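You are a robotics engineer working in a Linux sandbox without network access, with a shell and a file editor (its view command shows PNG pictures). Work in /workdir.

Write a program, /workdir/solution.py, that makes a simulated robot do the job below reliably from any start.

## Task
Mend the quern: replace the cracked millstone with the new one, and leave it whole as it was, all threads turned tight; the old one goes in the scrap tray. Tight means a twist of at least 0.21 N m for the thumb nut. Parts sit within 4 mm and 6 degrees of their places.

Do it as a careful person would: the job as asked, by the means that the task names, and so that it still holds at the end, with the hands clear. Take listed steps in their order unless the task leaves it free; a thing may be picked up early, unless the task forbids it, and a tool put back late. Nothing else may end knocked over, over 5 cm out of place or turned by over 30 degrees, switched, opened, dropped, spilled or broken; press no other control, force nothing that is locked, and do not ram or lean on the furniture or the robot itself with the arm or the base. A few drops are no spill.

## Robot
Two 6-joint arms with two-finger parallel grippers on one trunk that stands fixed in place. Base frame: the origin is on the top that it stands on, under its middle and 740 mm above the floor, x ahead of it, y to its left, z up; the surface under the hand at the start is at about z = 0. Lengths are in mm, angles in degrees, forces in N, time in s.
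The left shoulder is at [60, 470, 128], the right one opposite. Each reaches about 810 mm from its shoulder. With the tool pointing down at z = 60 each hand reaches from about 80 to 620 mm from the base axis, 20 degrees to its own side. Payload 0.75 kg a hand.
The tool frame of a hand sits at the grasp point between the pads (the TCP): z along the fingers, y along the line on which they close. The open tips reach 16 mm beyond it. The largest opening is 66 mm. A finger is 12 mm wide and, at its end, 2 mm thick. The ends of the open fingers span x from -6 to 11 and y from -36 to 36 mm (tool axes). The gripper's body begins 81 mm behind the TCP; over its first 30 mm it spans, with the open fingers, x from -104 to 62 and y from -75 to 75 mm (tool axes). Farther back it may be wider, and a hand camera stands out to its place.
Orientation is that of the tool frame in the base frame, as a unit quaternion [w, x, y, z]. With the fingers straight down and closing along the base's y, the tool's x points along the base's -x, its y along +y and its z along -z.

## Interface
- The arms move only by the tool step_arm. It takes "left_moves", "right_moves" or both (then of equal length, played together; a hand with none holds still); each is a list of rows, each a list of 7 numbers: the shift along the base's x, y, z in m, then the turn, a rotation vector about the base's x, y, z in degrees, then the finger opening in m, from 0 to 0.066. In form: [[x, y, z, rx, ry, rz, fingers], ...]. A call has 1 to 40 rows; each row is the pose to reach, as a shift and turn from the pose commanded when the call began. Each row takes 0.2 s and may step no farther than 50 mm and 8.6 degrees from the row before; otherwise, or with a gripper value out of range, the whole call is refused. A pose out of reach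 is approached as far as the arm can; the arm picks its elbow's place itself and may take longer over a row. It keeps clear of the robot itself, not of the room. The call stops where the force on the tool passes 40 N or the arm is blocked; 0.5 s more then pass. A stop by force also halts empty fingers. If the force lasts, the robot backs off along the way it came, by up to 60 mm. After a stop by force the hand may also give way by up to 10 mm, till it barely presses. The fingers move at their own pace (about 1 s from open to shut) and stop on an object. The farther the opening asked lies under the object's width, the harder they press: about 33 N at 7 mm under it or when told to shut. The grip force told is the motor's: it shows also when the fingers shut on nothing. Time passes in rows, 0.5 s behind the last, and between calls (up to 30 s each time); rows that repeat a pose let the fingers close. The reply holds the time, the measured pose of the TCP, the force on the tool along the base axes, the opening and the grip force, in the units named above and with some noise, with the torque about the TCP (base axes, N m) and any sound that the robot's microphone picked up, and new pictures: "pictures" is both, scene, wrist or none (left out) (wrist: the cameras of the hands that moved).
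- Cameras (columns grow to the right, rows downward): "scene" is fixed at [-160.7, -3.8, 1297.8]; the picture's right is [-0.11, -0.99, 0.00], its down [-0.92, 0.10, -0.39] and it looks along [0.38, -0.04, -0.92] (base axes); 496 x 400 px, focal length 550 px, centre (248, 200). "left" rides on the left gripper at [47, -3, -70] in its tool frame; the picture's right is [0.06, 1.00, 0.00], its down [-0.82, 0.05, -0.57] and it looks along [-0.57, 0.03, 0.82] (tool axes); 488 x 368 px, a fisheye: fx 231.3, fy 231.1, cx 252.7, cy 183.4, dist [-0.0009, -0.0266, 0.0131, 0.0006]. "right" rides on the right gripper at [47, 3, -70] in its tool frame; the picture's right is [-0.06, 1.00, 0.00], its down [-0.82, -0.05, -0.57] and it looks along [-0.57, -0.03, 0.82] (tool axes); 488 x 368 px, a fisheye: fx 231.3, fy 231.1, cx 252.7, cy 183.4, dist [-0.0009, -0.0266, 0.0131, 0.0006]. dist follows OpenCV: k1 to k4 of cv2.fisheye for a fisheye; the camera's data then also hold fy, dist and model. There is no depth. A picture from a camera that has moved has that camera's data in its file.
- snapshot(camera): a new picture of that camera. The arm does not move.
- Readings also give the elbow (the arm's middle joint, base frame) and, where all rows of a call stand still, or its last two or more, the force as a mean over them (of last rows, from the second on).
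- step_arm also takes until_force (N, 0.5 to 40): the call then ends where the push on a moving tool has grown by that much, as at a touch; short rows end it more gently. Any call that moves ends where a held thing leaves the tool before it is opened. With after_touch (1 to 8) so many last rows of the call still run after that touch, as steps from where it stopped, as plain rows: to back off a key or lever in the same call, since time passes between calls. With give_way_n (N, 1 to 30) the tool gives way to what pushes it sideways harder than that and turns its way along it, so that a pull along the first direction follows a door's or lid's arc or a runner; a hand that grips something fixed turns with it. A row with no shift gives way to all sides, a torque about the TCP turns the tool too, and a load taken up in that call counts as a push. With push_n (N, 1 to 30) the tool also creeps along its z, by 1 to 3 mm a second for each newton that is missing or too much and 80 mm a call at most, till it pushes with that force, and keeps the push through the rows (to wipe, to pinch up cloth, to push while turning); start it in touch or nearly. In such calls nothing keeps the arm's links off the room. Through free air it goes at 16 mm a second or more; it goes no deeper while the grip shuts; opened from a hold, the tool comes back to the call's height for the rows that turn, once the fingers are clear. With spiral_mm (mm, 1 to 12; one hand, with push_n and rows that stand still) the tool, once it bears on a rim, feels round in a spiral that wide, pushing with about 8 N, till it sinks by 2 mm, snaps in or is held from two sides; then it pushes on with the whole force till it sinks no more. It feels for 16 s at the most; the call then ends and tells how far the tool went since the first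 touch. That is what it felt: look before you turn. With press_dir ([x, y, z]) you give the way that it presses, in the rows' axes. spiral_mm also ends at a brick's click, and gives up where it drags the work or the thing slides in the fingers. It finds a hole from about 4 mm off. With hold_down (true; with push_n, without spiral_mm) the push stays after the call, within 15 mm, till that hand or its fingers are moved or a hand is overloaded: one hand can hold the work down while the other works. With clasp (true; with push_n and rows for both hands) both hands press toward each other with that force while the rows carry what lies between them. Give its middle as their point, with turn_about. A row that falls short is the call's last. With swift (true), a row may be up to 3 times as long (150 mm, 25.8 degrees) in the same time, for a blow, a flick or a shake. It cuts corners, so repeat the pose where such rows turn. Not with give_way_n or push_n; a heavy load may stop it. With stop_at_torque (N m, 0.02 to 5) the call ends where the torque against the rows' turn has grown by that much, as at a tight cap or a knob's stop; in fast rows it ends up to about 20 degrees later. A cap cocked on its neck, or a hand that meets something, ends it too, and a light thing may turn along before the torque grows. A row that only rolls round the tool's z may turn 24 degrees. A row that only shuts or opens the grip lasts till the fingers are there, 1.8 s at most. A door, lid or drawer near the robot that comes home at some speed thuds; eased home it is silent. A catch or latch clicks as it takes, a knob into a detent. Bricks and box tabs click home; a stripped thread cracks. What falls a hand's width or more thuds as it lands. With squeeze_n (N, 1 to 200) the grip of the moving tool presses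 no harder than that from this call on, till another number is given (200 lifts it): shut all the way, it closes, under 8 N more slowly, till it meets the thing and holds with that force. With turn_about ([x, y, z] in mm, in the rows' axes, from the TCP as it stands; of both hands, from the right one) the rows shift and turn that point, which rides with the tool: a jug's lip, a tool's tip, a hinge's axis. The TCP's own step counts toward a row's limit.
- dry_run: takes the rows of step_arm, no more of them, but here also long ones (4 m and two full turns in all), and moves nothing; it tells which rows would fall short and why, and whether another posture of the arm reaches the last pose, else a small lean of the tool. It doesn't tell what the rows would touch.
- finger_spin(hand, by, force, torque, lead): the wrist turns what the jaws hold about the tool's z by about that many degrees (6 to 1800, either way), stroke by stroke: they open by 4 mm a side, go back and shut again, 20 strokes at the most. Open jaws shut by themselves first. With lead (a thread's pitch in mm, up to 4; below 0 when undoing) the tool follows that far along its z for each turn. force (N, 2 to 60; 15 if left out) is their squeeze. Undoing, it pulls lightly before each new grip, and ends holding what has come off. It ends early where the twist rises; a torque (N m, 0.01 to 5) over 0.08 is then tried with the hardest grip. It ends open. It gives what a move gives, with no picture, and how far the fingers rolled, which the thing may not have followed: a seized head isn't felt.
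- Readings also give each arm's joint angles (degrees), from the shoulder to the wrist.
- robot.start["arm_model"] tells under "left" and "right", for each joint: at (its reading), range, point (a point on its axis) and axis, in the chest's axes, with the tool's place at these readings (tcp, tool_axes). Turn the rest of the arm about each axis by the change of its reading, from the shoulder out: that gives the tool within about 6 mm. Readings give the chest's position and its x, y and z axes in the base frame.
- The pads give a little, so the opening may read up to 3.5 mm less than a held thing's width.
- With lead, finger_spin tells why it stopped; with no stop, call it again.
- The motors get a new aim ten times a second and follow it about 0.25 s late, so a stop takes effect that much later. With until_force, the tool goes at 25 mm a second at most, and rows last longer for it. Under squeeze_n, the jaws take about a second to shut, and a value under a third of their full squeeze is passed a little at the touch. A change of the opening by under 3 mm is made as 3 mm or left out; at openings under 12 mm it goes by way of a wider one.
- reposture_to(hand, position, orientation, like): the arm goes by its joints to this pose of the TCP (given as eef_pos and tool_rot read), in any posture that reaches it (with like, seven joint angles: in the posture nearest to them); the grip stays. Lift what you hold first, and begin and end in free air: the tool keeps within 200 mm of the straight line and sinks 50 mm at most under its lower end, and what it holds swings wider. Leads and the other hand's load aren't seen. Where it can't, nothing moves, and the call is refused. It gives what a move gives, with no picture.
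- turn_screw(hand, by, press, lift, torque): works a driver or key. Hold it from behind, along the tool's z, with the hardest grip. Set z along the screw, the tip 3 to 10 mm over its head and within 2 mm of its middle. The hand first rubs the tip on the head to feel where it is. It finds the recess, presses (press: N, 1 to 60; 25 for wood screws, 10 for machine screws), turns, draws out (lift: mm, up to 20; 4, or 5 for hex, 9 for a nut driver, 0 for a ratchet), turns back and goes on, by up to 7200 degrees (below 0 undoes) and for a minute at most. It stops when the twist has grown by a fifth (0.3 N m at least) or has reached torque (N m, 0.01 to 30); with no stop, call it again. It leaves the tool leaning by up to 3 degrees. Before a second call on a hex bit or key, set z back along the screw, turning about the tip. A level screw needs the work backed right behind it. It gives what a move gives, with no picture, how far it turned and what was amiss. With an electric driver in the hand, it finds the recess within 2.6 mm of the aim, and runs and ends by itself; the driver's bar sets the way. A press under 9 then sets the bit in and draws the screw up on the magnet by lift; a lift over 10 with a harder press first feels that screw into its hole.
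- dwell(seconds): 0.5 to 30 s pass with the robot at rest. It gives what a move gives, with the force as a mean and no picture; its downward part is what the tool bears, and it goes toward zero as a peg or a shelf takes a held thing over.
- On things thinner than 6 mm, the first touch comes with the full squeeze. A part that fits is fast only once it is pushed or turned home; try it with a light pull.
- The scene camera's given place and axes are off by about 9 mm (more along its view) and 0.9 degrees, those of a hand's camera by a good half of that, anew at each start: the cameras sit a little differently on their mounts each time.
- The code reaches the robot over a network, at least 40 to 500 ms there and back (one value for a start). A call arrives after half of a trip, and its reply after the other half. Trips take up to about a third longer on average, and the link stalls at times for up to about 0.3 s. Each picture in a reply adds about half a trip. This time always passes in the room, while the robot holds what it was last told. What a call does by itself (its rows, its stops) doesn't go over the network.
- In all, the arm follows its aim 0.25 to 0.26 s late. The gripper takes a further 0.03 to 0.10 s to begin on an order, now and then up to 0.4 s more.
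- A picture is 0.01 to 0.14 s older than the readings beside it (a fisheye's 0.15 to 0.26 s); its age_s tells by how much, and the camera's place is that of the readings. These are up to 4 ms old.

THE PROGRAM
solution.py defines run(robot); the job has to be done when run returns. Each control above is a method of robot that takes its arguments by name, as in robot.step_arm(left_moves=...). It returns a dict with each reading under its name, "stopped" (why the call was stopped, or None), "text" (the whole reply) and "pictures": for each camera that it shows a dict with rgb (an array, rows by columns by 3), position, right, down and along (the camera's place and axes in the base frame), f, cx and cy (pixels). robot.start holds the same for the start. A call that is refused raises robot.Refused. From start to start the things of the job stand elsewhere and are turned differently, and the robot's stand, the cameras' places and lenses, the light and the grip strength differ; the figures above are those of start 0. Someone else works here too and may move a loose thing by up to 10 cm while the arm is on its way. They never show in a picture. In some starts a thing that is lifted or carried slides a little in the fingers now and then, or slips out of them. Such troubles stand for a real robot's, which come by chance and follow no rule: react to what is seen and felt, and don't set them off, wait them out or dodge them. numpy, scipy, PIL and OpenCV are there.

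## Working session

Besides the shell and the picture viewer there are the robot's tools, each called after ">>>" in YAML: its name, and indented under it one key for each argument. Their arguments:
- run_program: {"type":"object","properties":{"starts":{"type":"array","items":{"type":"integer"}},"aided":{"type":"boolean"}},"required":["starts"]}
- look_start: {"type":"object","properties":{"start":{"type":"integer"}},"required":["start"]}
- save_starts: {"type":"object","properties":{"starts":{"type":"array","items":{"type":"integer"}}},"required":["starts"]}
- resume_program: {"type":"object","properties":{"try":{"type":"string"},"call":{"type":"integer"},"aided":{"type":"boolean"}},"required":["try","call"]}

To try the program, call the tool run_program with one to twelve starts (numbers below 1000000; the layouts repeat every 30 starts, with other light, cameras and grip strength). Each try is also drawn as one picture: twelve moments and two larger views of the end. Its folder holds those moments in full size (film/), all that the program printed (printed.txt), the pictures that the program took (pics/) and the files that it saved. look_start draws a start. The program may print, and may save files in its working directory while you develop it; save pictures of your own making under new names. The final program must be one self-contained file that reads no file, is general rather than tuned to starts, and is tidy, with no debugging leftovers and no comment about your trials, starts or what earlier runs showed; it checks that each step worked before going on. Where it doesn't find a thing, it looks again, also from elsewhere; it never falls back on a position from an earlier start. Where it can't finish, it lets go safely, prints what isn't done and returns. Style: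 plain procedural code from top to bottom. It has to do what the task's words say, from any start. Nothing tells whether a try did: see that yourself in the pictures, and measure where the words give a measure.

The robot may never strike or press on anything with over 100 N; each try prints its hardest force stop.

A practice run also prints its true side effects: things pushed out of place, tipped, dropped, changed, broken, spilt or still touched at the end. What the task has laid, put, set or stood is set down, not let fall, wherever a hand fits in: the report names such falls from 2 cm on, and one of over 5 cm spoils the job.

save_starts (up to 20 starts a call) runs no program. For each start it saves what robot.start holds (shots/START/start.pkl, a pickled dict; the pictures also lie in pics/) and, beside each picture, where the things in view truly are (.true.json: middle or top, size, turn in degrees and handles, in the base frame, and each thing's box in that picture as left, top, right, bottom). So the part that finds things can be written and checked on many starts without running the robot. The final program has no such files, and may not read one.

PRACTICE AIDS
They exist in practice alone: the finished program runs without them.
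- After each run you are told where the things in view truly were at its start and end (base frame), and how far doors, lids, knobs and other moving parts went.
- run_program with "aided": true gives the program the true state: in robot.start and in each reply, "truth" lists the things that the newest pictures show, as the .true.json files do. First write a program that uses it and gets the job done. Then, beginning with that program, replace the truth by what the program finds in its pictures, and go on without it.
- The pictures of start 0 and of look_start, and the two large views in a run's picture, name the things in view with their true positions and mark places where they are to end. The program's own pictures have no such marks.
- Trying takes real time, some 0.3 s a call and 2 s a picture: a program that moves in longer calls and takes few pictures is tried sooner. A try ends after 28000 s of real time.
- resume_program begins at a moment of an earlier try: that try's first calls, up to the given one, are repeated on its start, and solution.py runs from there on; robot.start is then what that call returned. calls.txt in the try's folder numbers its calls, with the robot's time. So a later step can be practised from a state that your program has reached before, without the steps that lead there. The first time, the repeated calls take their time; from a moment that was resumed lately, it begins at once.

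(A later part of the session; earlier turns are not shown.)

```bash
cd /workdir; wc -l src/*.py; cat build.sh; cat final.py; cat src/a_head.py src/b_pose.py src/c_motion.py
```

```text
   70 src/a_head.py
  156 src/b_pose.py
  193 src/c_motion.py
  276 src/d_vision.py
  117 src/e_calib.py
  292 src/f_parts.py
  500 src/g_hands.py
  243 src/h_job.py
 1847 total
cd /workdir; cat $(ls src/[a-y]_*.py) > core.py
import re
src = open('/workdir/core.py').read().split('\n')
out = [l for l in src if not re.match(r'\s*(log|tr|say|save)\(', l)]
text = '\n'.join(out).rstrip('\n') + '\n'
assert not re.search(r'\b(log|tr|show|say|save)\(', text.replace('np.log(', ''))
open('/workdir/solution.py', 'w').write(text)
print(len(out), 'lines; longest', max(map(len, out)))
"""Mend the quern: nut and crank off, cracked stone to the tray, new stone on, crank and nut back.

Each arm first calibrates itself on pictures of the quern. Parts are found by fitting their
outlines to the pictures. Lengths are in mm, angles in degrees, poses are 4 x 4 matrices.
"""
from contextlib import suppress
from itertools import product
from types import SimpleNamespace

import cv2
import numpy as np

HANDS = ("left", "right")
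OPEN, JAWS, NUT_JAWS = 66.0, 52.0, 44.0      # finger openings: widest, round a part, round the mounted nut
STROKE = 160.0                 # the wrist rolls this far to either side
SEATED, TIGHT = 0.15, 0.36     # N m: the twist that ends a stroke, and the one that the nut is given
TIP = 16.0                     # the fingers reach this far beyond the TCP
BOARD_Z = 11.0
SLIDE = 28                     # pixels that an outline is slid in a search
DOWN = np.diag([-1.0, 1.0, -1.0, 1.0])

# Solids in a part's own frame, whose origin is the middle of its underside:
# ("box", x0, x1, y0, y1, z0, z1), ("rod", x, y, radius, z0, z1) and ("tube" or "lip", inner, outer, z0, z1).
# A "spot" (given like a rod) is a round hole in a face, a "slot" (given like a box) a square one.
BASE = [("box", -78, 78, -78, 78, 0, 26.1), ("tube", 59, 63.3, 26.1, 47), ("lip", 56.1, 64.9, 45, 53.7),
        ("rod", 0, 0, 45.9, 26.1, 54), ("rod", 0, 0, 5, 54, 125.5)]
STONE = [("rod", 0, 0, 45, 0, 23), ("rod", 0, 0, 13, 23, 48.8), ("box", -8, 8, -8, 8, 48.8, 56.8),
         ("spot", 17.3, 10, 3.5, 23.2, 23.2), ("spot", -17.3, 10, 3.5, 23.2, 23.2), ("spot", 0, -20, 3.5, 23.2, 23.2),
         ("spot", 0, 0, 5.6, -0.2, -0.2)]
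CRANK = [("box", -14.8, 14.8, -14.8, 14.8, 0, 9.1), ("slot", -8.2, 8.2, -8.2, 8.2, 9.1, 9.1),
         ("box", -63, 84.6, -7.8, 7.8, 0, 8), ("rod", -63.3, 0, 18.5, 0, 14.3), ("rod", 75.3, 0, 9.7, 24, 44.1)]
NUT = [("rod", 0, 0, 14.9, 2.5, 12.4), ("spot", 0, 0, 5.2, 12.6, 12.6)]
TRAY = [("box", -67.5, 67.5, -67.5, 67.5, 0, 22)]
STONE_SEAT, CRANK_SEAT, NUT_SEAT, SPINDLE_TOP = 54.0, 103.2, 112.2, 127.0     # heights over the base's underside
LEDGES = (26.0, 54.0, 77.0, 111.0)           # likewise: where a fallen part may come to lie on the quern

# A finger, as x, y (outward from its pad) and z in the tool frame: its end and the corners of its hull.
FINGER_END = [(8, 0, 16), (-2, 0, 16)]
FINGER_HULL = [(9, 0, 16), (-2.5, 0, 16), (9, 2, 16), (-16, 0, -70), (22, 0, -70), (22, 45, -55), (22, 34, -36)]

# Points on the open hand that have to stay clear of things: on its fingers, and on its body and camera.
FINGER_EDGES = np.vstack([(np.linspace(end, root, 14) + [0, JAWS / 2, 0]) * [1, side, 1] for side in (-1, 1)
                          for end, root in [((-6, 3, 16), (-14, 34, -36)), ((11, 3, 16), (22, 34, -36)),
                                            ((-6, 0, 16), (-16, 0, -70)), ((11, 0, 16), (22, 0, -70))]])
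HAND_HULL = ([(x, y, -81) for x in np.linspace(-104, 62, 12) for y in np.linspace(-75, 75, 11)]
             + [(x, y, -55) for x in (35, 70) for y in (-20, 20)]
             + [(x, side * (y + JAWS / 2), z) for x, y, z in FINGER_HULL[3:] for side in (-1, 1)])

INWARD = 77.0                  # the first joint turns this far before the arm meets the trunk
SLACK = np.array([0.25, 1.6, 0.3, 0.1, 0.1, 0.4])    # friction band of each joint
LEAD = 4.2                     # a command that leads the shoulder by more lifts no harder
BURDEN = 415.0                 # the longest lever at which the shoulder lifts a stone with ease
SAG = np.array([0.0, 0.1, -0.45, 0.0, 0.0, 0.0])     # bend of each joint at 300 mm of lever

# Calibration views: lean, roll, swing round the quern and distance.
VIEWPOINTS = [(0, 0, 0, 170), (0, 80, 0, 0), (0, 160, 0, 0), (32, 150, 0, 0), (30, 50, 35, 0), (38, 0, 0, 170),
              (30, -50, -35, 0), (0, -150, 0, 0), (0, -70, 0, 0), (10, 0, 0, 0)]
LOOKOUTS = [(250, 330), (170, 250), (330, 170), (220, 110)]     # where a hand looks for a lost part: x and y to its side

S = SimpleNamespace()                                # what is known in this run


class Stuck(Exception):
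    """A step that could not be done."""


class Slipped(Exception):
    """The held part has left the fingers."""


# ---------------------------------------------------------------- poses and kinematics

def pose(shift=(0, 0, 0), turn=(0, 0, 0)):
    T = np.eye(4)
    T[:3, :3] = cv2.Rodrigues(np.radians(np.array(turn, float)))[0]
    T[:3, 3] = shift
    return T


def step(v):
    return pose(v[:3], v[3:])


def up(z):
    return pose((0, 0, z))


def spin(angle):
    return pose(turn=(0, 0, angle))


def inv(T):
    return np.linalg.inv(T)


def put(T, points):
    return np.asarray(points, float) @ T[:3, :3].T + T[:3, 3]


def rotvec(R):
    v = np.array([R[2, 1] - R[1, 2], R[0, 2] - R[2, 0], R[1, 0] - R[0, 1]]) / 2
    sine, cosine = np.linalg.norm(v), (R[0, 0] + R[1, 1] + R[2, 2] - 1) / 2
    if cosine < -0.9:
        return np.degrees(cv2.Rodrigues(R[:3, :3].copy())[0].ravel())
    return np.degrees(v * (np.arctan2(sine, cosine) / sine if sine > 1e-9 else 1.0))


def gap(A, B):
    """Shift and turn, in the outer frame, that take pose B to pose A."""
    return np.r_[A[:3, 3] - B[:3, 3], rotvec(A[:3, :3] @ B[:3, :3].T)]


def moved(T, v):
    M = pose(turn=v[3:]) @ T
    M[:3, 3] = T[:3, 3] + v[:3]
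    return M


def wrap(angle, period=360.0):
    return (angle + period / 2) % period - period / 2


def yaw_of(T):
    return np.degrees(np.arctan2(T[1, 0], T[0, 0]))


def tilt_of(T):
    return np.degrees(np.arccos(np.clip(T[2, 2], -1, 1)))


def apart(A, B):
    return np.hypot(*(A[:2, 3] - B[:2, 3]))


def forward(arm, q):
    """Tool pose and Jacobian (per degree) at the joint angles q."""
    T, axes, points = np.eye(4), [], []
    for axis, point, angle in zip(arm.axes, arm.points, q - arm.zero):
        axes.append(T[:3, :3] @ axis)
        points.append(put(T, point))
        joint = pose(turn=axis * angle)
        joint[:3, 3] = point - joint[:3, :3] @ point
        T = T @ joint
    T = T @ arm.tool
    return T, np.c_[np.radians(np.cross(axes, T[:3, 3] - np.array(points))), axes].T


def inverse(arm, T, q):
    """Joint angles near q for the tool pose T, or None."""
    for _ in range(40):
        now, J = forward(arm, q)
        change = np.linalg.solve(J.T @ J + 1e-4 * np.eye(6), J.T @ gap(T, now))
        q = q + change * min(1.0, 25.0 / (abs(change).max() + 1e-9))
        if abs(change).max() < 1e-3:
            return q if np.linalg.norm(gap(T, now)) < 0.1 else None
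    return None


def bend(arm, q):
    return SAG * forward(arm, q)[1][2] / np.radians(300.0)


def lever(arm, q):
    """How far from the shoulder the weight of the loaded arm acts."""
    return abs(np.degrees(forward(arm, q)[1][2] @ [0, 1, -0.36, 0, -0.27, 0]))


def true_pose(arm, q):
    return forward(arm, q + arm.offsets + bend(arm, q))[0]


def joints_for(arm, T, spare=3.0):
    """Joint readings at which the tool truly is at T, or None if a joint has not so many degrees to spare."""
    side = np.sign(arm.points[0][1])
    q = np.array([-side * heading(arm, T), 10.0, 90.0, 0.0, 70.0, 0.0])
    q = inverse(arm, T, q)
    if q is None:
        return None
    q = wrap(q - arm.offsets - bend(arm, q))
    margin = np.maximum([0, 5, 13, 0, 0, 0], spare)
    return q if ((q > arm.limits[:, 0] + margin) & (q < arm.limits[:, 1] - margin)).all() else None


def heading(arm, T):
    d = T[:2, 3] - arm.points[0][:2]
    return np.degrees(np.arctan2(d[1], d[0]))


def stretch(arm, T):
    return apart(T, pose(arm.points[0]))


def aim(arm, point, lean=0.0, roll=0.0):
    """Tool pose at a point: fingers down, leaning away from the shoulder, camera on the shoulder's side."""
    at = pose(point)
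    return at @ spin(heading(arm, at)) @ pose(turn=(0, -lean, 0)) @ spin(roll) @ DOWN


def make_arm(hand, start):
    model, used = start["arm_model"][hand], [0, 1, 3, 4, 5, 6]
    chest = np.array(start["chest position"])
    tool = pose(np.array(model["tcp"]) + chest, rotvec(np.array(model["tool_axes"]).T))
    axes = np.array(model["axis"])[used]
    arm = SimpleNamespace(name=hand, tool=tool, axes=axes / np.linalg.norm(axes, axis=1, keepdims=True),
                          points=np.array(model["point"])[used] + chest, zero=np.array(model["at"])[used],
                          limits=np.array(model["range"])[used], offsets=np.zeros(6), slack=SLACK / 2,
                          fingers=OPEN, load=None, held=None)
    arm.limits[0, 1] = INWARD
    read_arm(arm, start)
    arm.command = arm.q
    arm.mount = inv(arm.read) @ camera_pose(start["pictures"][hand])
    return arm


def read_arm(arm, reply):
    w, *v = np.array(reply[arm.name + "_tool_rot"], float)
    size = np.linalg.norm(v)
    arm.read = pose(reply[arm.name + "_eef_pos"], np.array(v) / size * 2 * np.degrees(np.arctan2(size, w)))
    rough = np.delete(reply[arm.name + "_joint angles"], 2)
    fine = inverse(arm, arm.read, rough)
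    arm.q = rough if fine is None else fine
    arm.at = true_pose(arm, arm.q)
    arm.width = reply[arm.name + "_grip_width"]
    arm.force, arm.twist = reply[arm.name + "_wrist_force"], reply[arm.name + "_torque"][2]


# ---------------------------------------------------------------- motion

def call(control, **arguments):
    reply = getattr(S.robot, control)(**arguments)
    for arm in S.arms.values():
        read_arm(arm, reply)
        if arm.load is not None:
            arm.load.at = arm.at @ arm.held
    return reply


def lead(arm):
    """How far the command leads the joints, friction aside."""
    return arm.command - arm.q - arm.slack


def send(arm, goals, offset=None, **options):
    """Plays joint goals, one a row, and takes up each joint's friction ahead of its move.

    The command leads the goals by offset; if none is given, by as much as it leads the joints now."""
    last, origin, rows = arm.q, forward(arm, arm.command)[0], []
    offset = lead(arm) if offset is None else offset
    offset[1] = max(offset[1], -LEAD)
    for q in goals:
        arm.slack = np.clip(arm.slack + 8 * (q - last), 0, SLACK)
        before, arm.command, last = arm.command, q + offset + arm.slack, q
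        stride = np.linalg.norm(gap(forward(arm, arm.command)[0], forward(arm, before)[0]).reshape(2, 3), axis=1)
        limit = [47, 23 if np.allclose(before[:5], arm.command[:5]) else 8]
        for command in np.linspace(before, arm.command, int(max(stride / limit)) + 2)[1:]:
            change = gap(forward(arm, command)[0], origin)
            rows.append([*map(float, change / [1000, 1000, 1000, 1, 1, 1]), arm.fingers / 1000])
    reply = call("step_arm", **{arm.name + "_moves": rows}, pictures="none", **options)
    if "out of reach" in reply["text"] or "push_n" in options:
        arm.command = arm.q + offset + arm.slack
    arm.slack = np.clip(arm.slack + last - arm.q, 0, SLACK)
    if reply["stopped"]:
        arm.command, arm.slack = arm.q - [0, 0.4, 0.2, 0, 0, 0], SLACK * [0.5, 1, 1, 0.5, 0.5, 0.5]
    return reply


def path(arm, start, end, pace):
    """Joint goals that take the tool along a straight line, easing in at the end.

    An outstretched arm goes slowly, the more so with a heavy load."""
    a, b = true_pose(arm, start)[:3, 3], true_pose(arm, end)[:3, 3]
    count, goals = int(np.linalg.norm(b - a) / pace) + 1, [start]
    for f in np.r_[np.arange(1, count), count - 0.3, count] / count:
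        q = start + f * (end - start)
        straight = inverse(arm, pose(a + f * (b - a) - true_pose(arm, q)[:3, 3]) @ forward(arm, q)[0], q)
        q = q if straight is None or abs(straight - q).max() > 25 else straight
        change = forward(arm, q)[1] * (q - goals[-1])
        rate = max(0.25, (q[2] - 25) / 50) * (1 if arm.load is not None and arm.load.heavy else 4)
        pieces = max(np.linalg.norm(change[:3].sum(1)) / 32, np.linalg.norm(change[3:].sum(1)) / 6,
                     *abs(q - goals[-1]) / np.minimum(6, [6, rate, 2 * rate, 6, 6, 6]))
        goals += list(np.linspace(goals[-1], q, int(pieces) + 2)[1:])
    return goals[1:]


def glide(arm, T, pace=25.0):
    """Moves the tool straight to T, leaning only if it must, and aiming anew after each stretch. Returns the last reply."""
    end = joints_for(arm, T, 1)
    end = joints_for(arm, leaned(arm, T), 1) if end is None else end
    if end is None:
        raise Stuck(f"the {arm.name} arm does not reach {np.round(T[:3, 3])}")
    for _ in range(12):
        goals = path(arm, arm.q, end, pace)
        reply = send(arm, goals if len(goals) <= 24 else goals[:18])
        if arm.load is not None:
            check_load(arm)
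        if reply["stopped"] or len(goals) <= 24:
            break
    return reply


def settle(arm, T, across=0.6, along=1.0, tries=8):
    """Creeps to T, sparing the sticky shoulder and elbow where it can. Tells whether it got there."""
    weight, free = 1 / np.array([across, across, along, 0.7, 0.7, 0.7]), lead(arm)
    for left in range(tries, -1, -1):
        error = gap(T, arm.at) * weight
        if max(np.hypot(*error[:2]), abs(error[2]), np.hypot(*error[3:5]), abs(error[5])) < 1:
            return True
        if arm.force[2] > 9:
            send(arm, [arm.q] * 2, offset=free)
            break
        if left:
            J, options = forward(arm, arm.q)[1] * weight[:, None], []
            for moving in ([1, 1, 1, 1, 1, 1], [1, 0, 1, 1, 1, 1], [1, 1, 0, 1, 1, 1], [1, 0, 0, 1, 1, 1]):
                change = np.linalg.lstsq(J * moving, error, rcond=None)[0]
                options.append((np.sum((error - J @ change) ** 2) + 0.3 * (moving[1] + moving[2]), change))
            change = 0.85 * min(options, key=lambda option: option[0])[1]
            change *= min(1, 8 / abs(change).max())
            count = 2 + int(np.linalg.norm(gap(T, arm.at)) / 5)
            send(arm, [arm.q + change * k / count for k in range(1, count + 1)])
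    return False


def roll(arm, angle, pace=20.0, **options):
    """Turns the wrist alone; a positive angle is counter-clockwise from above."""
    turn = angle * np.sign(forward(arm, arm.q)[1][5, 5]) * np.eye(6)[5]
    calls = int(abs(angle) / 170) + 1
    for _ in range(calls):
        count = int(abs(angle) / calls / pace) + 1
        reply = send(arm, [arm.q + turn * k / count / calls for k in range(1, count + 1)], **options)
        if reply["stopped"]:
            break
    return reply


def rolled(arm):
    """How far the wrist stands from its middle, counter-clockwise from above."""
    return arm.q[5] * np.sign(forward(arm, arm.q)[1][5, 5])


def grip(arm, opening, squeeze=200):
    """Opens or shuts the fingers where the hand stands. Returns their width."""
    arm.fingers = opening
    send(arm, [arm.q] * 2, squeeze_n=squeeze)
    return arm.width


def photo(arm=None):
    """A new view from a hand's camera, or from the scene camera."""
    call("dwell", seconds=0.5)
    camera = arm.name if arm else "scene"
    return make_view(S.robot.snapshot(camera=camera)["pictures"][camera], arm)


def leaned(arm, T):
    """The pose T, leaning away from the shoulder or toward the trunk as far as the arm needs to reach it."""
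    outward, aside = spin(heading(arm, T))[:3, :2].T * [[-np.sign(arm.points[0][1])], [-1]]
    for lean in range(0, 40, 3):
        for axis in (aside, outward, (aside + outward) / np.sqrt(2)):
            if joints_for(arm, up(5) @ moved(T, np.r_[0, 0, 0, lean * axis])) is not None:
                return moved(T, np.r_[0, 0, 0, lean * axis])
    return T


def draw_in(arm):
    """Swings a stone in by the wrist, at its height, where it is too far out for the shoulder to lift."""
    goals = [arm.q]
    while lever(arm, goals[-1]) > BURDEN and len(goals) < 25:
        rise = forward(arm, goals[-1])[1][2]
        goals.append(goals[-1] + [0, 0, -2 * rise[4] / rise[2], 0, 2, 0])
    if len(goals) > 1:
        send(arm, goals[1:])
        check_load(arm)


def travel(arm, T, pace=28.0):
    """Takes the tool, and what it holds, to T over whatever stands between; after a stop it rises again."""
    for _ in range(6):
        line = np.linspace(arm.at[:2, 3], T[:2, 3], 30)
        if np.linalg.norm(line[0] - line[-1]) > 12:
            near = np.linalg.norm(line - S.base.at[:2, 3], axis=1).min() < (250 if arm.load is S.crank else 170)
            top = BOARD_Z + (65 if not near else CRANK_SEAT + 49 if S.crank.mounted else SPINDLE_TOP)
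            height = top + 14 + (TIP if arm.load is None else arm.load.grasp.hang + 8 * arm.load.heavy)
            if arm.at[2, 3] < height - 6:
                glide(arm, leaned(arm, up(height + 2 - arm.at[2, 3]) @ arm.at), pace)
                continue
            if arm.load is not None and arm.load.heavy and stretch(arm, T) < stretch(arm, arm.at) - 30:
                draw_in(arm)
            if T[2, 3] < height - 3 and glide(arm, leaned(arm, up(height - T[2, 3]) @ T), pace)["stopped"]:
                continue
        if not glide(arm, T, pace if T[2, 3] > arm.at[2, 3] - 20 else 15)["stopped"]:
            return
    raise Stuck(f"the {arm.name} arm's way is blocked")


def rest_pose(arm):
    """A pose beside the board; the farther to that side the scene camera stands, the farther out."""
    side = np.sign(arm.points[0][1])
    out = np.clip(480 + (side * S.eye[1] - 400) * 480 / S.eye[2], 440, 620)
    return aim(arm, (290 - 0.3 * (out - 440), side * out, 250))


def withdraw(arm):
    """Takes a hand up and out to its side, clear of the work and of the scene camera's view."""
    if apart(arm.at, rest_pose(arm)) > 40:
        if arm.at[2, 3] < 200:
            glide(arm, leaned(arm, up(205 - arm.at[2, 3]) @ arm.at))
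        glide(arm, rest_pose(arm), 32)


def align_command(arm):
    """Sets the arm's commanded pose anew, so that the program knows it exactly."""
    T = forward(arm, arm.command)[0]
    turn = np.radians(rotvec(T[:3, :3]))
    half = np.linalg.norm(turn) / 2
    with suppress(S.robot.Refused):
        call("reposture_to", hand=arm.name, position=T[:3, 3].tolist(),
             orientation=[float(np.cos(half)), *(np.sin(half) / 2 / half * turn).tolist()])
```

```bash
cd /workdir; cat src/d_vision.py src/e_calib.py
```

```text
# ---------------------------------------------------------------- cameras and outlines

def camera_pose(picture):
    return pose(picture["position"], rotvec(np.array([picture["right"], picture["down"], picture["along"]]).T))


def project(lens, P):
    """Pixels of points given in the camera's frame."""
    r = np.hypot(P[..., 0], P[..., 1]) + 1e-9
    if lens.get("model") == "fisheye":
        angle = np.arctan2(r, P[..., 2])
        scale = angle * np.polyval([*lens["dist"][::-1], 1.0], angle ** 2) / r
    else:
        scale = 1 / np.maximum(P[..., 2], 1.0)
    return P[..., :2] * scale[..., None] * [lens["f"], lens.get("fy", lens["f"])] + [lens["cx"], lens["cy"]]


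def ray(lens, pixel):
    v = (np.asarray(pixel, float) - [lens["cx"], lens["cy"]]) / [lens["f"], lens.get("fy", lens["f"])]
    r = np.hypot(v[..., 0], v[..., 1]) + 1e-9
    angle = np.arctan(r)
    if lens.get("model") == "fisheye":
        for _ in range(8):
            angle = r / np.polyval([*lens["dist"][::-1], 1.0], angle ** 2)
    return np.concatenate([v * (np.sin(angle) / r)[..., None], np.cos(angle)[..., None]], -1)


def make_view(picture, arm=None):
    """A picture with its camera's pose, a colour-stressed copy and the mask of its usable pixels."""
    rgb = np.asarray(picture["rgb"], np.float32)
    grey = rgb.mean(2, keepdims=True)
    view = SimpleNamespace(lens=picture, rgb=rgb, vivid=cv2.GaussianBlur(2 * rgb - grey, (0, 0), 0.7), arm=arm,
                           clear=np.zeros(rgb.shape[:2], np.uint8))
    view.clear[3:-3, 3:-3] = 1
    if arm is None:
        view.at = S.scene_fix @ camera_pose(picture)
        return view
    view.q, view.at = arm.q, arm.at @ arm.mount
    rows, columns = np.indices(view.clear.shape)
    view.clear[np.hypot(columns - picture["cx"], rows - picture["cy"]) > 238] = 0
    for side in (-1, 1):
        P = (np.array(FINGER_HULL, float) + [0, arm.width / 2, 0]) * [1, side, 1] - arm.mount[:3, 3]
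        ring = P[cv2.convexHull(np.float32(P[:, 1:] / P[:, :1]), returnPoints=False).ravel()] @ arm.mount[:3, :3]
        border = np.int32(project(picture, np.linspace(ring, np.roll(ring, -1, 0), 12, axis=1).reshape(-1, 3)))
        cv2.fillPoly(view.clear, [border], 0)
        cv2.polylines(view.clear, [border], True, 0, 7)
    return view


def usable(view, pixels):
    p = np.round(pixels).astype(int)
    return view.clear[p[..., 1].clip(0, view.clear.shape[0] - 1), p[..., 0].clip(0, view.clear.shape[1] - 1)] > 0


def circle(x, y, radius, z, count):
    a = np.arange(count) * 2 * np.pi / count
    return np.c_[x + radius * np.cos(a), y + radius * np.sin(a), np.full(count, z)], np.c_[-np.sin(a), np.cos(a), 0 * a]


def segment(a, b, count):
    a, b = np.array(a, float), np.array(b, float)
    return a + (b - a) * (np.arange(count)[:, None] + 0.5) / count, np.tile((b - a) / np.linalg.norm(b - a), (count, 1))


def edges(solid, eye):
    """Points and directions along the edges and silhouettes of a solid."""
    kind, z0, z1 = solid[0], solid[-2], solid[-1]
    if kind in ("box", "slot"):
        x0, x1, y0, y1 = solid[1:5]
        corners, found = [(x0, y0), (x1, y0), (x1, y1), (x0, y1)], []
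        for a, b in zip(corners, corners[1:] + corners[:1]):
            count = 3 + 5 * round(np.hypot(a[0] - b[0], a[1] - b[1]) / 20)
            found.append(segment((*a, z1), (*b, z1), count))
            if kind == "box":
                found += [segment((*a, z0), (*b, z0), count), segment((*a, z0), (*a, z1), 3)]
        return found
    if kind == "lip":
        P, along = circle(0, 0, (solid[1] + solid[2]) / 2, (z0 + z1) / 2, 60)
        out = np.cross(along, P - eye)
        out *= (solid[2] - solid[1]) / 2 / np.linalg.norm(out, axis=1, keepdims=True)
        return [(P + out, along), (P - out, along)]
    if kind == "spot":
        return [circle(*solid[1:5], 12)]
    x, y, radius = solid[1:4] if kind == "rod" else (0, 0, solid[2])
    found = [circle(x, y, radius, z, 60 if radius > 25 else 28) for z in ((z0, z1) if kind == "rod" else (z0,))]
    for side in (-1, 1):
        a = np.arctan2(eye[1] - y, eye[0] - x) + side * np.arccos(min(1, radius / np.hypot(eye[0] - x, eye[1] - y)))
        rim = x + radius * np.cos(a), y + radius * np.sin(a)
        found.append(segment((*rim, z0), (*rim, z1), 6))
    return found


def between(start, d, low, high):
    d = np.where(abs(d) < 1e-9, 1e-9, d)
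    return np.minimum((low - start) / d, (high - start) / d), np.maximum((low - start) / d, (high - start) / d)


def within(start, d, radius):
    a, b = (d[:, :2] ** 2).sum(1) + 1e-12, d[:, :2] @ start[:2]
    square = b * b - a * (start[:2] @ start[:2] - radius ** 2)
    root = np.sqrt(np.maximum(square, 0))
    return np.where(square > 0, (-b - root) / a, 9), np.where(square > 0, (-b + root) / a, 9)


def hidden(solids, eye, P):
    """Which points lie behind one of the solids, seen from the eye."""
    d, hit = P - eye, np.zeros(len(P), bool)
    for solid in solids:
        kind = solid[0]
        skin = 1.5 if kind == "lip" else 0.3
        spans = [between(eye[2], d[:, 2], solid[-2] + skin, solid[-1] - skin)]
        if kind == "box":
            spans += [between(eye[k], d[:, k], solid[1 + 2 * k] + skin, solid[2 + 2 * k] - skin) for k in (0, 1)]
        elif kind == "rod":
            spans.append(within(eye - [solid[1], solid[2], 0], d, solid[3] - skin))
        elif kind in ("spot", "slot"):
            continue
        else:
            spans.append(within(eye, d, solid[2] - skin))
        enter, leave = np.max(spans, 0)[0].clip(0), np.min(spans, 0)[1].clip(None, 1)
        through = enter < leave
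        if kind in ("tube", "lip"):
            hole = within(eye, d, solid[1] + skin)
            through &= (enter < hole[0]) | (leave > hole[1])
        hit |= through
    return hit


def outline(view, solids, T, others=()):
    """Visible edge points of a part at the pose T: in the part's frame, as pixels, and their normals."""
    to_camera = inv(view.at) @ T
    eye = inv(to_camera)[:3, 3]
    found = [edge for solid in solids for edge in edges(solid, eye)]
    P, along = np.vstack([e[0] for e in found]), np.vstack([e[1] for e in found])
    seen = ~hidden(solids, eye, P)
    for other, place in others:
        seen &= ~hidden(other, put(inv(place) @ T, eye), put(inv(place) @ T, P))
    return (P[seen], *pixels_and_normals(view.lens, to_camera, P[seen], along[seen]))


def pixels_and_normals(lens, to_camera, P, along):
    pixels = project(lens, put(to_camera, P))
    tangent = project(lens, put(to_camera, P + 0.1 * along)) - pixels
    return pixels, tangent[:, ::-1] * [-1, 1] / (np.linalg.norm(tangent, axis=1, keepdims=True) + 1e-12)


def nearest_edges(image, pixels, normals, reach):
    """For each pixel the picture's edge along its normal, and how much that edge counts (0 to 1)."""
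    s = np.arange(-reach - 1.5, reach + 1.51, 0.5)
    line = pixels[:, None] + normals[:, None] * s[None, :, None]
    aside = (normals[:, ::-1] * [-1, 1])[:, None]
    colour = sum(cv2.remap(image, np.float32(line + k * aside), None, cv2.INTER_LINEAR, borderMode=cv2.BORDER_REPLICATE)
                 for k in (-1.2, 0, 1.2)) / 3
    slope = np.linalg.norm(colour[:, 4:] - colour[:, :-4], axis=2) / np.sqrt(colour[:, 2:-2].mean(2).clip(0) + 15)
    before, here, after, s = slope[:, :-2], slope[:, 1:-1], slope[:, 2:], s[3:-3]
    score = ((here >= before) & (here > after)) * np.minimum(here, 3 + 0.2 * here) * np.exp(-0.85 * (s / reach) ** 2)
    pick = np.arange(len(pixels)), score.argmax(1)
    bow = np.minimum(before[pick] - 2 * here[pick] + after[pick], -1e-6)
    offset = s[pick[1]] + np.clip(0.25 * (before[pick] - after[pick]) / bow, -0.5, 0.5)
    return pixels + normals * offset[:, None], (score[pick] > 0) * np.clip((here[pick] - 0.5) / 1.5, 0, 1)


def match(view, solids, T, reach, others=()):
    """Pairs a part's visible edge points with edges in the picture."""
    P, pixels, normals = outline(view, solids, T, others)
    keep = usable(view, pixels)
    if not keep.any():
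        return P[keep], pixels[keep], normals[keep], np.zeros(0)
    found, weight = nearest_edges(view.vivid, pixels[keep], normals[keep], reach)
    return P[keep], found, normals[keep], weight


def misfit(lens, to_camera, pairs):
    P, found, normals, _ = pairs
    return ((project(lens, put(to_camera, P)) - found) * normals).sum(1)


def refine(views, solids, T, spread, others=(), prior=None, reaches=(8, 6, 4, 3, 3, 2, 2)):
    """Fits a part's pose to the views. spread: how far each of its six values may be from the prior's.

    Returns the pose and the share of its visible outline that the pictures confirm."""
    prior, stiffness = T if prior is None else prior, 4 / np.array(spread, float) ** 2
    for reach in reaches:
        pairs = [match(view, solids, T, reach, others) for view in views]
        weight = np.concatenate([p[3] for p in pairs])
        if len(weight) < 8:
            return T, 0.0
        for _ in range(3):
            errors = [np.concatenate([misfit(view.lens, inv(view.at) @ T @ step(v), p) for view, p in zip(views, pairs)])
                      for v in np.vstack([np.zeros(6), 1e-3 * np.eye(6)])]
            error, J = errors[0], (np.array(errors[1:]) - errors[0]).T / 1e-3
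            w = weight / (1 + (4 * error / reach) ** 2)
            drift = gap(inv(prior) @ T, np.eye(4))
            T = T @ step(-np.linalg.solve(J.T @ (J * w[:, None]) + np.diag(stiffness),
                                          J.T @ (w * error) + stiffness * drift))
    return T, np.sum((abs(error) < 0.9) * np.minimum(1, 3 * weight)) / max(len(weight), 25)


def likeness(view, part):
    """How well each pixel has the part's colour (0 to 1)."""
    logs = np.log(cv2.GaussianBlur(view.rgb, (0, 0), 1) + 6)
    ratios = logs[..., ::2] - logs[..., 1:2]
    return np.max([np.exp(-0.5 * (((ratios - tint[:2]) / tint[2:]) ** 2).sum(2)) for tint in part.tints], 0)


def sample(view, image, points):
    """The values of an image of the view at those of the points that it shows."""
    pixels = project(view.lens, put(inv(view.at), points))
    column, row = np.round(pixels[usable(view, pixels)]).astype(int).T
    return image[row, column]


def knob_sign(view, T):
    """A cap on the crank's likeness at T: high if the dark knob shows there, or the bar that hides it; low if not."""
    knob = np.array([(x, 0.0, z) for x in (72, 75, 78) for z in (26, 32)])
    end, bar = sample(view, view.rgb, put(T, knob)), sample(view, view.rgb, put(T, S.crank.marks))
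    if not (end.size and bar.size):
        return 0.24
    (red, _, blue), bright = np.median(end, 0), np.median(bar[:, 0])
    covered = hidden(CRANK[:4], put(inv(T), view.at[:3, 3]), knob).mean()
    return float(covered > 0.2 and red > 0.75 * bright or covered < 0.8 and blue / 1.25 < red < 0.88 * bright)


def painted(view, part, T):
    """How well the part's marks have its colour, if it is at T."""
    values = sample(view, likeness(view, part), put(T, part.marks))
    return min(np.percentile(values, 65), knob_sign(view, T) if part is S.crank else 1) if values.size else 0.0


def evidence(view, part):
    """Padded maps: how strong the picture's edges are in eight directions, and the part's colour."""
    image = cv2.GaussianBlur(view.vivid, (0, 0), 1)
    scale = 4 * np.sqrt(image.mean(2).clip(0) + 15)
    gx, gy, maps = cv2.Sobel(image, cv2.CV_32F, 1, 0), cv2.Sobel(image, cv2.CV_32F, 0, 1), []
    for a in np.arange(8) * np.pi / 8:
        across, along = gx * np.cos(a) + gy * np.sin(a), gy * np.cos(a) - gx * np.sin(a)
        maps.append(np.clip((np.linalg.norm(across, axis=2) - np.linalg.norm(along, axis=2)) / scale, 0, 1.5))
    maps = [np.where(view.clear > 0, m, 0.15).astype(np.float32) for m in maps + [likeness(view, part)]]
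    return [np.pad(cv2.GaussianBlur(m, (0, 0), 1.5), 2 * SLIDE + 1, constant_values=0.15) for m in maps]


def slide(view, maps, part, T):
    """Slides the part's outline over the picture. Returns the best score and the pose there."""
    def mean(layers, pixels):
        corners = np.round(pixels).astype(int).clip(-SLIDE, np.array(view.clear.shape[::-1]) + SLIDE) + SLIDE + 1
        return sum(maps[k][v:v + 2 * SLIDE + 1:2, u:u + 2 * SLIDE + 1:2] for k, (u, v) in zip(layers, corners)) / len(pixels)

    P, pixels, normals = outline(view, part.solids, T)
    marks = project(view.lens, put(inv(view.at) @ T, part.marks))
    directions = np.round(np.arctan2(normals[:, 1], normals[:, 0]) / np.pi * 8).astype(int) % 8
    score = mean(directions, pixels) * (0.3 + mean([8] * len(marks), marks))
    row, column = np.unravel_index(score.argmax(), score.shape)
    middle, eye = put(T, P.mean(0)), view.at[:3, 3]
    sight = view.at[:3, :3] @ ray(view.lens, project(view.lens, put(inv(view.at), middle)) + 2 * np.array([column, row]) - SLIDE)
    if sight[2] > -0.15:
        return 0.0, T
    return score.max(), pose(eye + sight * (middle[2] - eye[2]) / sight[2] - middle) @ T


def search(view, part, guesses, spread, others=(), allowed=lambda T: True):
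    """The best fit of a part near any of the guesses: its pose and how sure it is (0 to 1)."""
    maps, hits = evidence(view, part), [(0, T) for T in guesses]
    for keep in (16, 5):
        hits = sorted((slide(view, maps, part, T) for _, T in hits), key=lambda hit: -hit[0] * allowed(hit[1]))[:keep]
    fits = [refine([view], part.solids, T, spread, others) for _, T in hits]
    return max(((T, share * min(1, 2.5 * painted(view, part, T)) * allowed(T)) for T, share in fits), key=lambda fit: fit[1])


def around(view, part, centre, radius, attitudes=None):
    """Guesses that cover a square round a point: in these attitudes, or else upright at all turns of the part."""
    spacing = 1.6 * SLIDE * np.linalg.norm(view.at[:3, 3] - centre) / view.lens["f"]
    offsets = spacing * np.arange(-int(radius / spacing + 0.5), int(radius / spacing + 0.5) + 1)
    attitudes = attitudes or [spin(yaw) for yaw in np.arange(0, part.period, 15)]
    return [pose(centre + np.array([x, y, 0])) @ T for x in offsets for y in offsets for T in attitudes]


# ---------------------------------------------------------------- self-calibration

def finger_pairs(arm, views, mount, reach):
    """Pairs the ends of the open fingers with edges in a blend of the views, where only they stand still."""
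    blend = cv2.GaussianBlur(np.float32(np.percentile([view.rgb for view in views], 70, axis=0)), (0, 0), 0.7)
    found = [segment(*(np.array(FINGER_END) + [0, OPEN / 2, 0]) * [1, side, 1], 30) for side in (-1, 1)]
    P, along = np.vstack([e[0][3:-3] for e in found]), np.vstack([e[1][3:-3] for e in found])
    pixels, normals = pixels_and_normals(views[0].lens, inv(mount), P, along)
    edge, weight = nearest_edges(blend, pixels, normals, reach)
    return P, edge, normals, weight


def robust_step(errors, x, spread, scale):
    """A Gauss-Newton step from x that discounts errors beyond scale and holds x near zero by its spread."""
    error = errors(x)
    J = np.array([errors(x + nudge) - error for nudge in 1e-3 * np.eye(len(x))]).T / 1e-3
    weight = np.ones(len(error))
    for _ in range(12):
        change = -np.linalg.solve(J.T @ (J * weight[:, None]) + np.diag(spread ** -2), J.T @ (weight * error) + x / spread ** 2)
        weight = 1 / (1 + ((error + J @ change) / scale) ** 2)
    return x + change


def adjust(views, fits):
    """Finds the joint offsets and camera mounts of both arms and the quern's pose that explain the views.

    fits holds for each view the quern's pose in that camera's frame."""
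    arms = list(S.arms.values())
    mounts, quern = [arm.mount for arm in arms], S.base.at
    bends = [bend(view.arm, view.q) for view in views]
    spread = np.r_[np.tile([1.5, 1.5, 1.5, 3, 3, 6, 6, 6, 6, 0.5, 0.5, 0.5], 2), 50, 50, 20]

    def unpack(x):
        placed = [step(x[12 * k + 6:12 * k + 12]) @ mount for k, mount in enumerate(mounts)]
        base = quern @ pose((x[24], x[25], 0), (0, 0, x[26]))
        eyes = [forward(view.arm, view.q + x[12 * k:12 * k + 6] + sag)[0] @ placed[k]
                for view, sag in zip(views, bends) for k in [HANDS.index(view.arm.name)]]
        return placed, base, eyes

    def pose_errors(x):
        _, base, eyes = unpack(x)
        return np.ravel([gap(eye @ fit @ up(80), base @ up(80)) * [1, 1, 1, 2, 2, 2] for eye, fit in zip(eyes, fits)])

    def edge_errors(x):
        placed, base, eyes = unpack(x)
        errors = [misfit(view.lens, inv(eye) @ base, p) * p[3] for view, eye, p in zip(views, eyes, pairs)]
        errors += [misfit(own[0].lens, inv(mount), p) * p[3] for own, mount, p in zip(by_arm, placed, tips)]
        return np.concatenate(errors)

    x = np.zeros(27)
    for scale in (6, 3, 2):
        x = robust_step(pose_errors, x, spread, scale)
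    by_arm = [[view for view in views if view.arm is arm] for arm in arms]
    for reach in (7, 6, 4, 3, 2, 2):
        placed, base, eyes = unpack(x)
        for view, eye in zip(views, eyes):
            view.at = eye
        pairs = [match(view, S.whole.solids, base, reach) for view in views]
        tips = [finger_pairs(arm, own, mount, reach + 1) for arm, own, mount in zip(arms, by_arm, placed)]
        x = robust_step(edge_errors, x, spread, reach / 4)
    placed, S.base.at, eyes = unpack(x)
    for k, arm in enumerate(arms):
        arm.offsets, arm.mount = x[12 * k:12 * k + 6], placed[k]
        arm.at = true_pose(arm, arm.q)
    for view, eye in zip(views, eyes):
        view.at = eye
    return [np.mean((abs(misfit(view.lens, inv(view.at) @ S.base.at, p)) < 1) & (p[3] > 0.2)) for view, p in zip(views, pairs)]


def viewpoint(arm, target, lean, roll, swing, distance, height=220):
    """A tool pose that points at the target from at least that distance and height, leaning at least so much."""
    for lean in np.arange(lean, 50, 3):
        T = pose(target) @ spin(swing) @ pose(-target) @ aim(arm, target, lean, roll)
        T = T @ up(-max(distance, (height - target[2]) / -T[2, 2]))
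        if joints_for(arm, T) is not None:
            return T
    return None


def find_quern():
    """The whole quern's rough pose in the scene camera's picture, and that view."""
    for _ in range(3):
        view = photo()
        guesses = around(view, S.whole, np.array([300, 0, BOARD_Z]), 190)
        T, sure = search(view, S.whole, guesses, [30, 30, 0.1, 0.1, 0.1, 10])
        if sure > 0.45:
            return T, view
    raise Stuck("the quern was not found")


def calibrate():
    """Looks at the quern from all round with each hand, and finds where the hands and the quern truly are."""
    for _ in range(3):
        S.base.at, overview = find_quern()
        rough, views, fits = S.base.at, [], []
        guesses = [rough @ pose((x, y, z), (0, 0, yaw)) for x in (-28, 0, 28) for y in (-28, 0, 28)
                   for z in (-14, 0, 14) for yaw in (-7, 0, 7)]
        for arm in S.arms.values():
            for angles in VIEWPOINTS:
                T = viewpoint(arm, put(rough, (0, 0, 90)), *angles)
                if T is None:
                    continue
                glide(arm, T, 35)
                view = photo(arm)
                fit, sure = search(view, S.whole, guesses, [20, 20, 20, 6, 6, 8])
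                if sure > 0.3:
                    views.append(view)
                    fits.append(inv(view.at) @ fit)
            withdraw(arm)
        if min(sum(view.arm is arm for view in views) for arm in S.arms.values()) >= 6:
            shares = adjust(views, fits)
            if np.sort(shares)[1] > 0.45:
                S.scene_fix = pose(S.base.at[:3, 3] - rough[:3, 3]) @ S.scene_fix
                return views, shares
    raise Stuck("the hands could not be calibrated on the quern")
```

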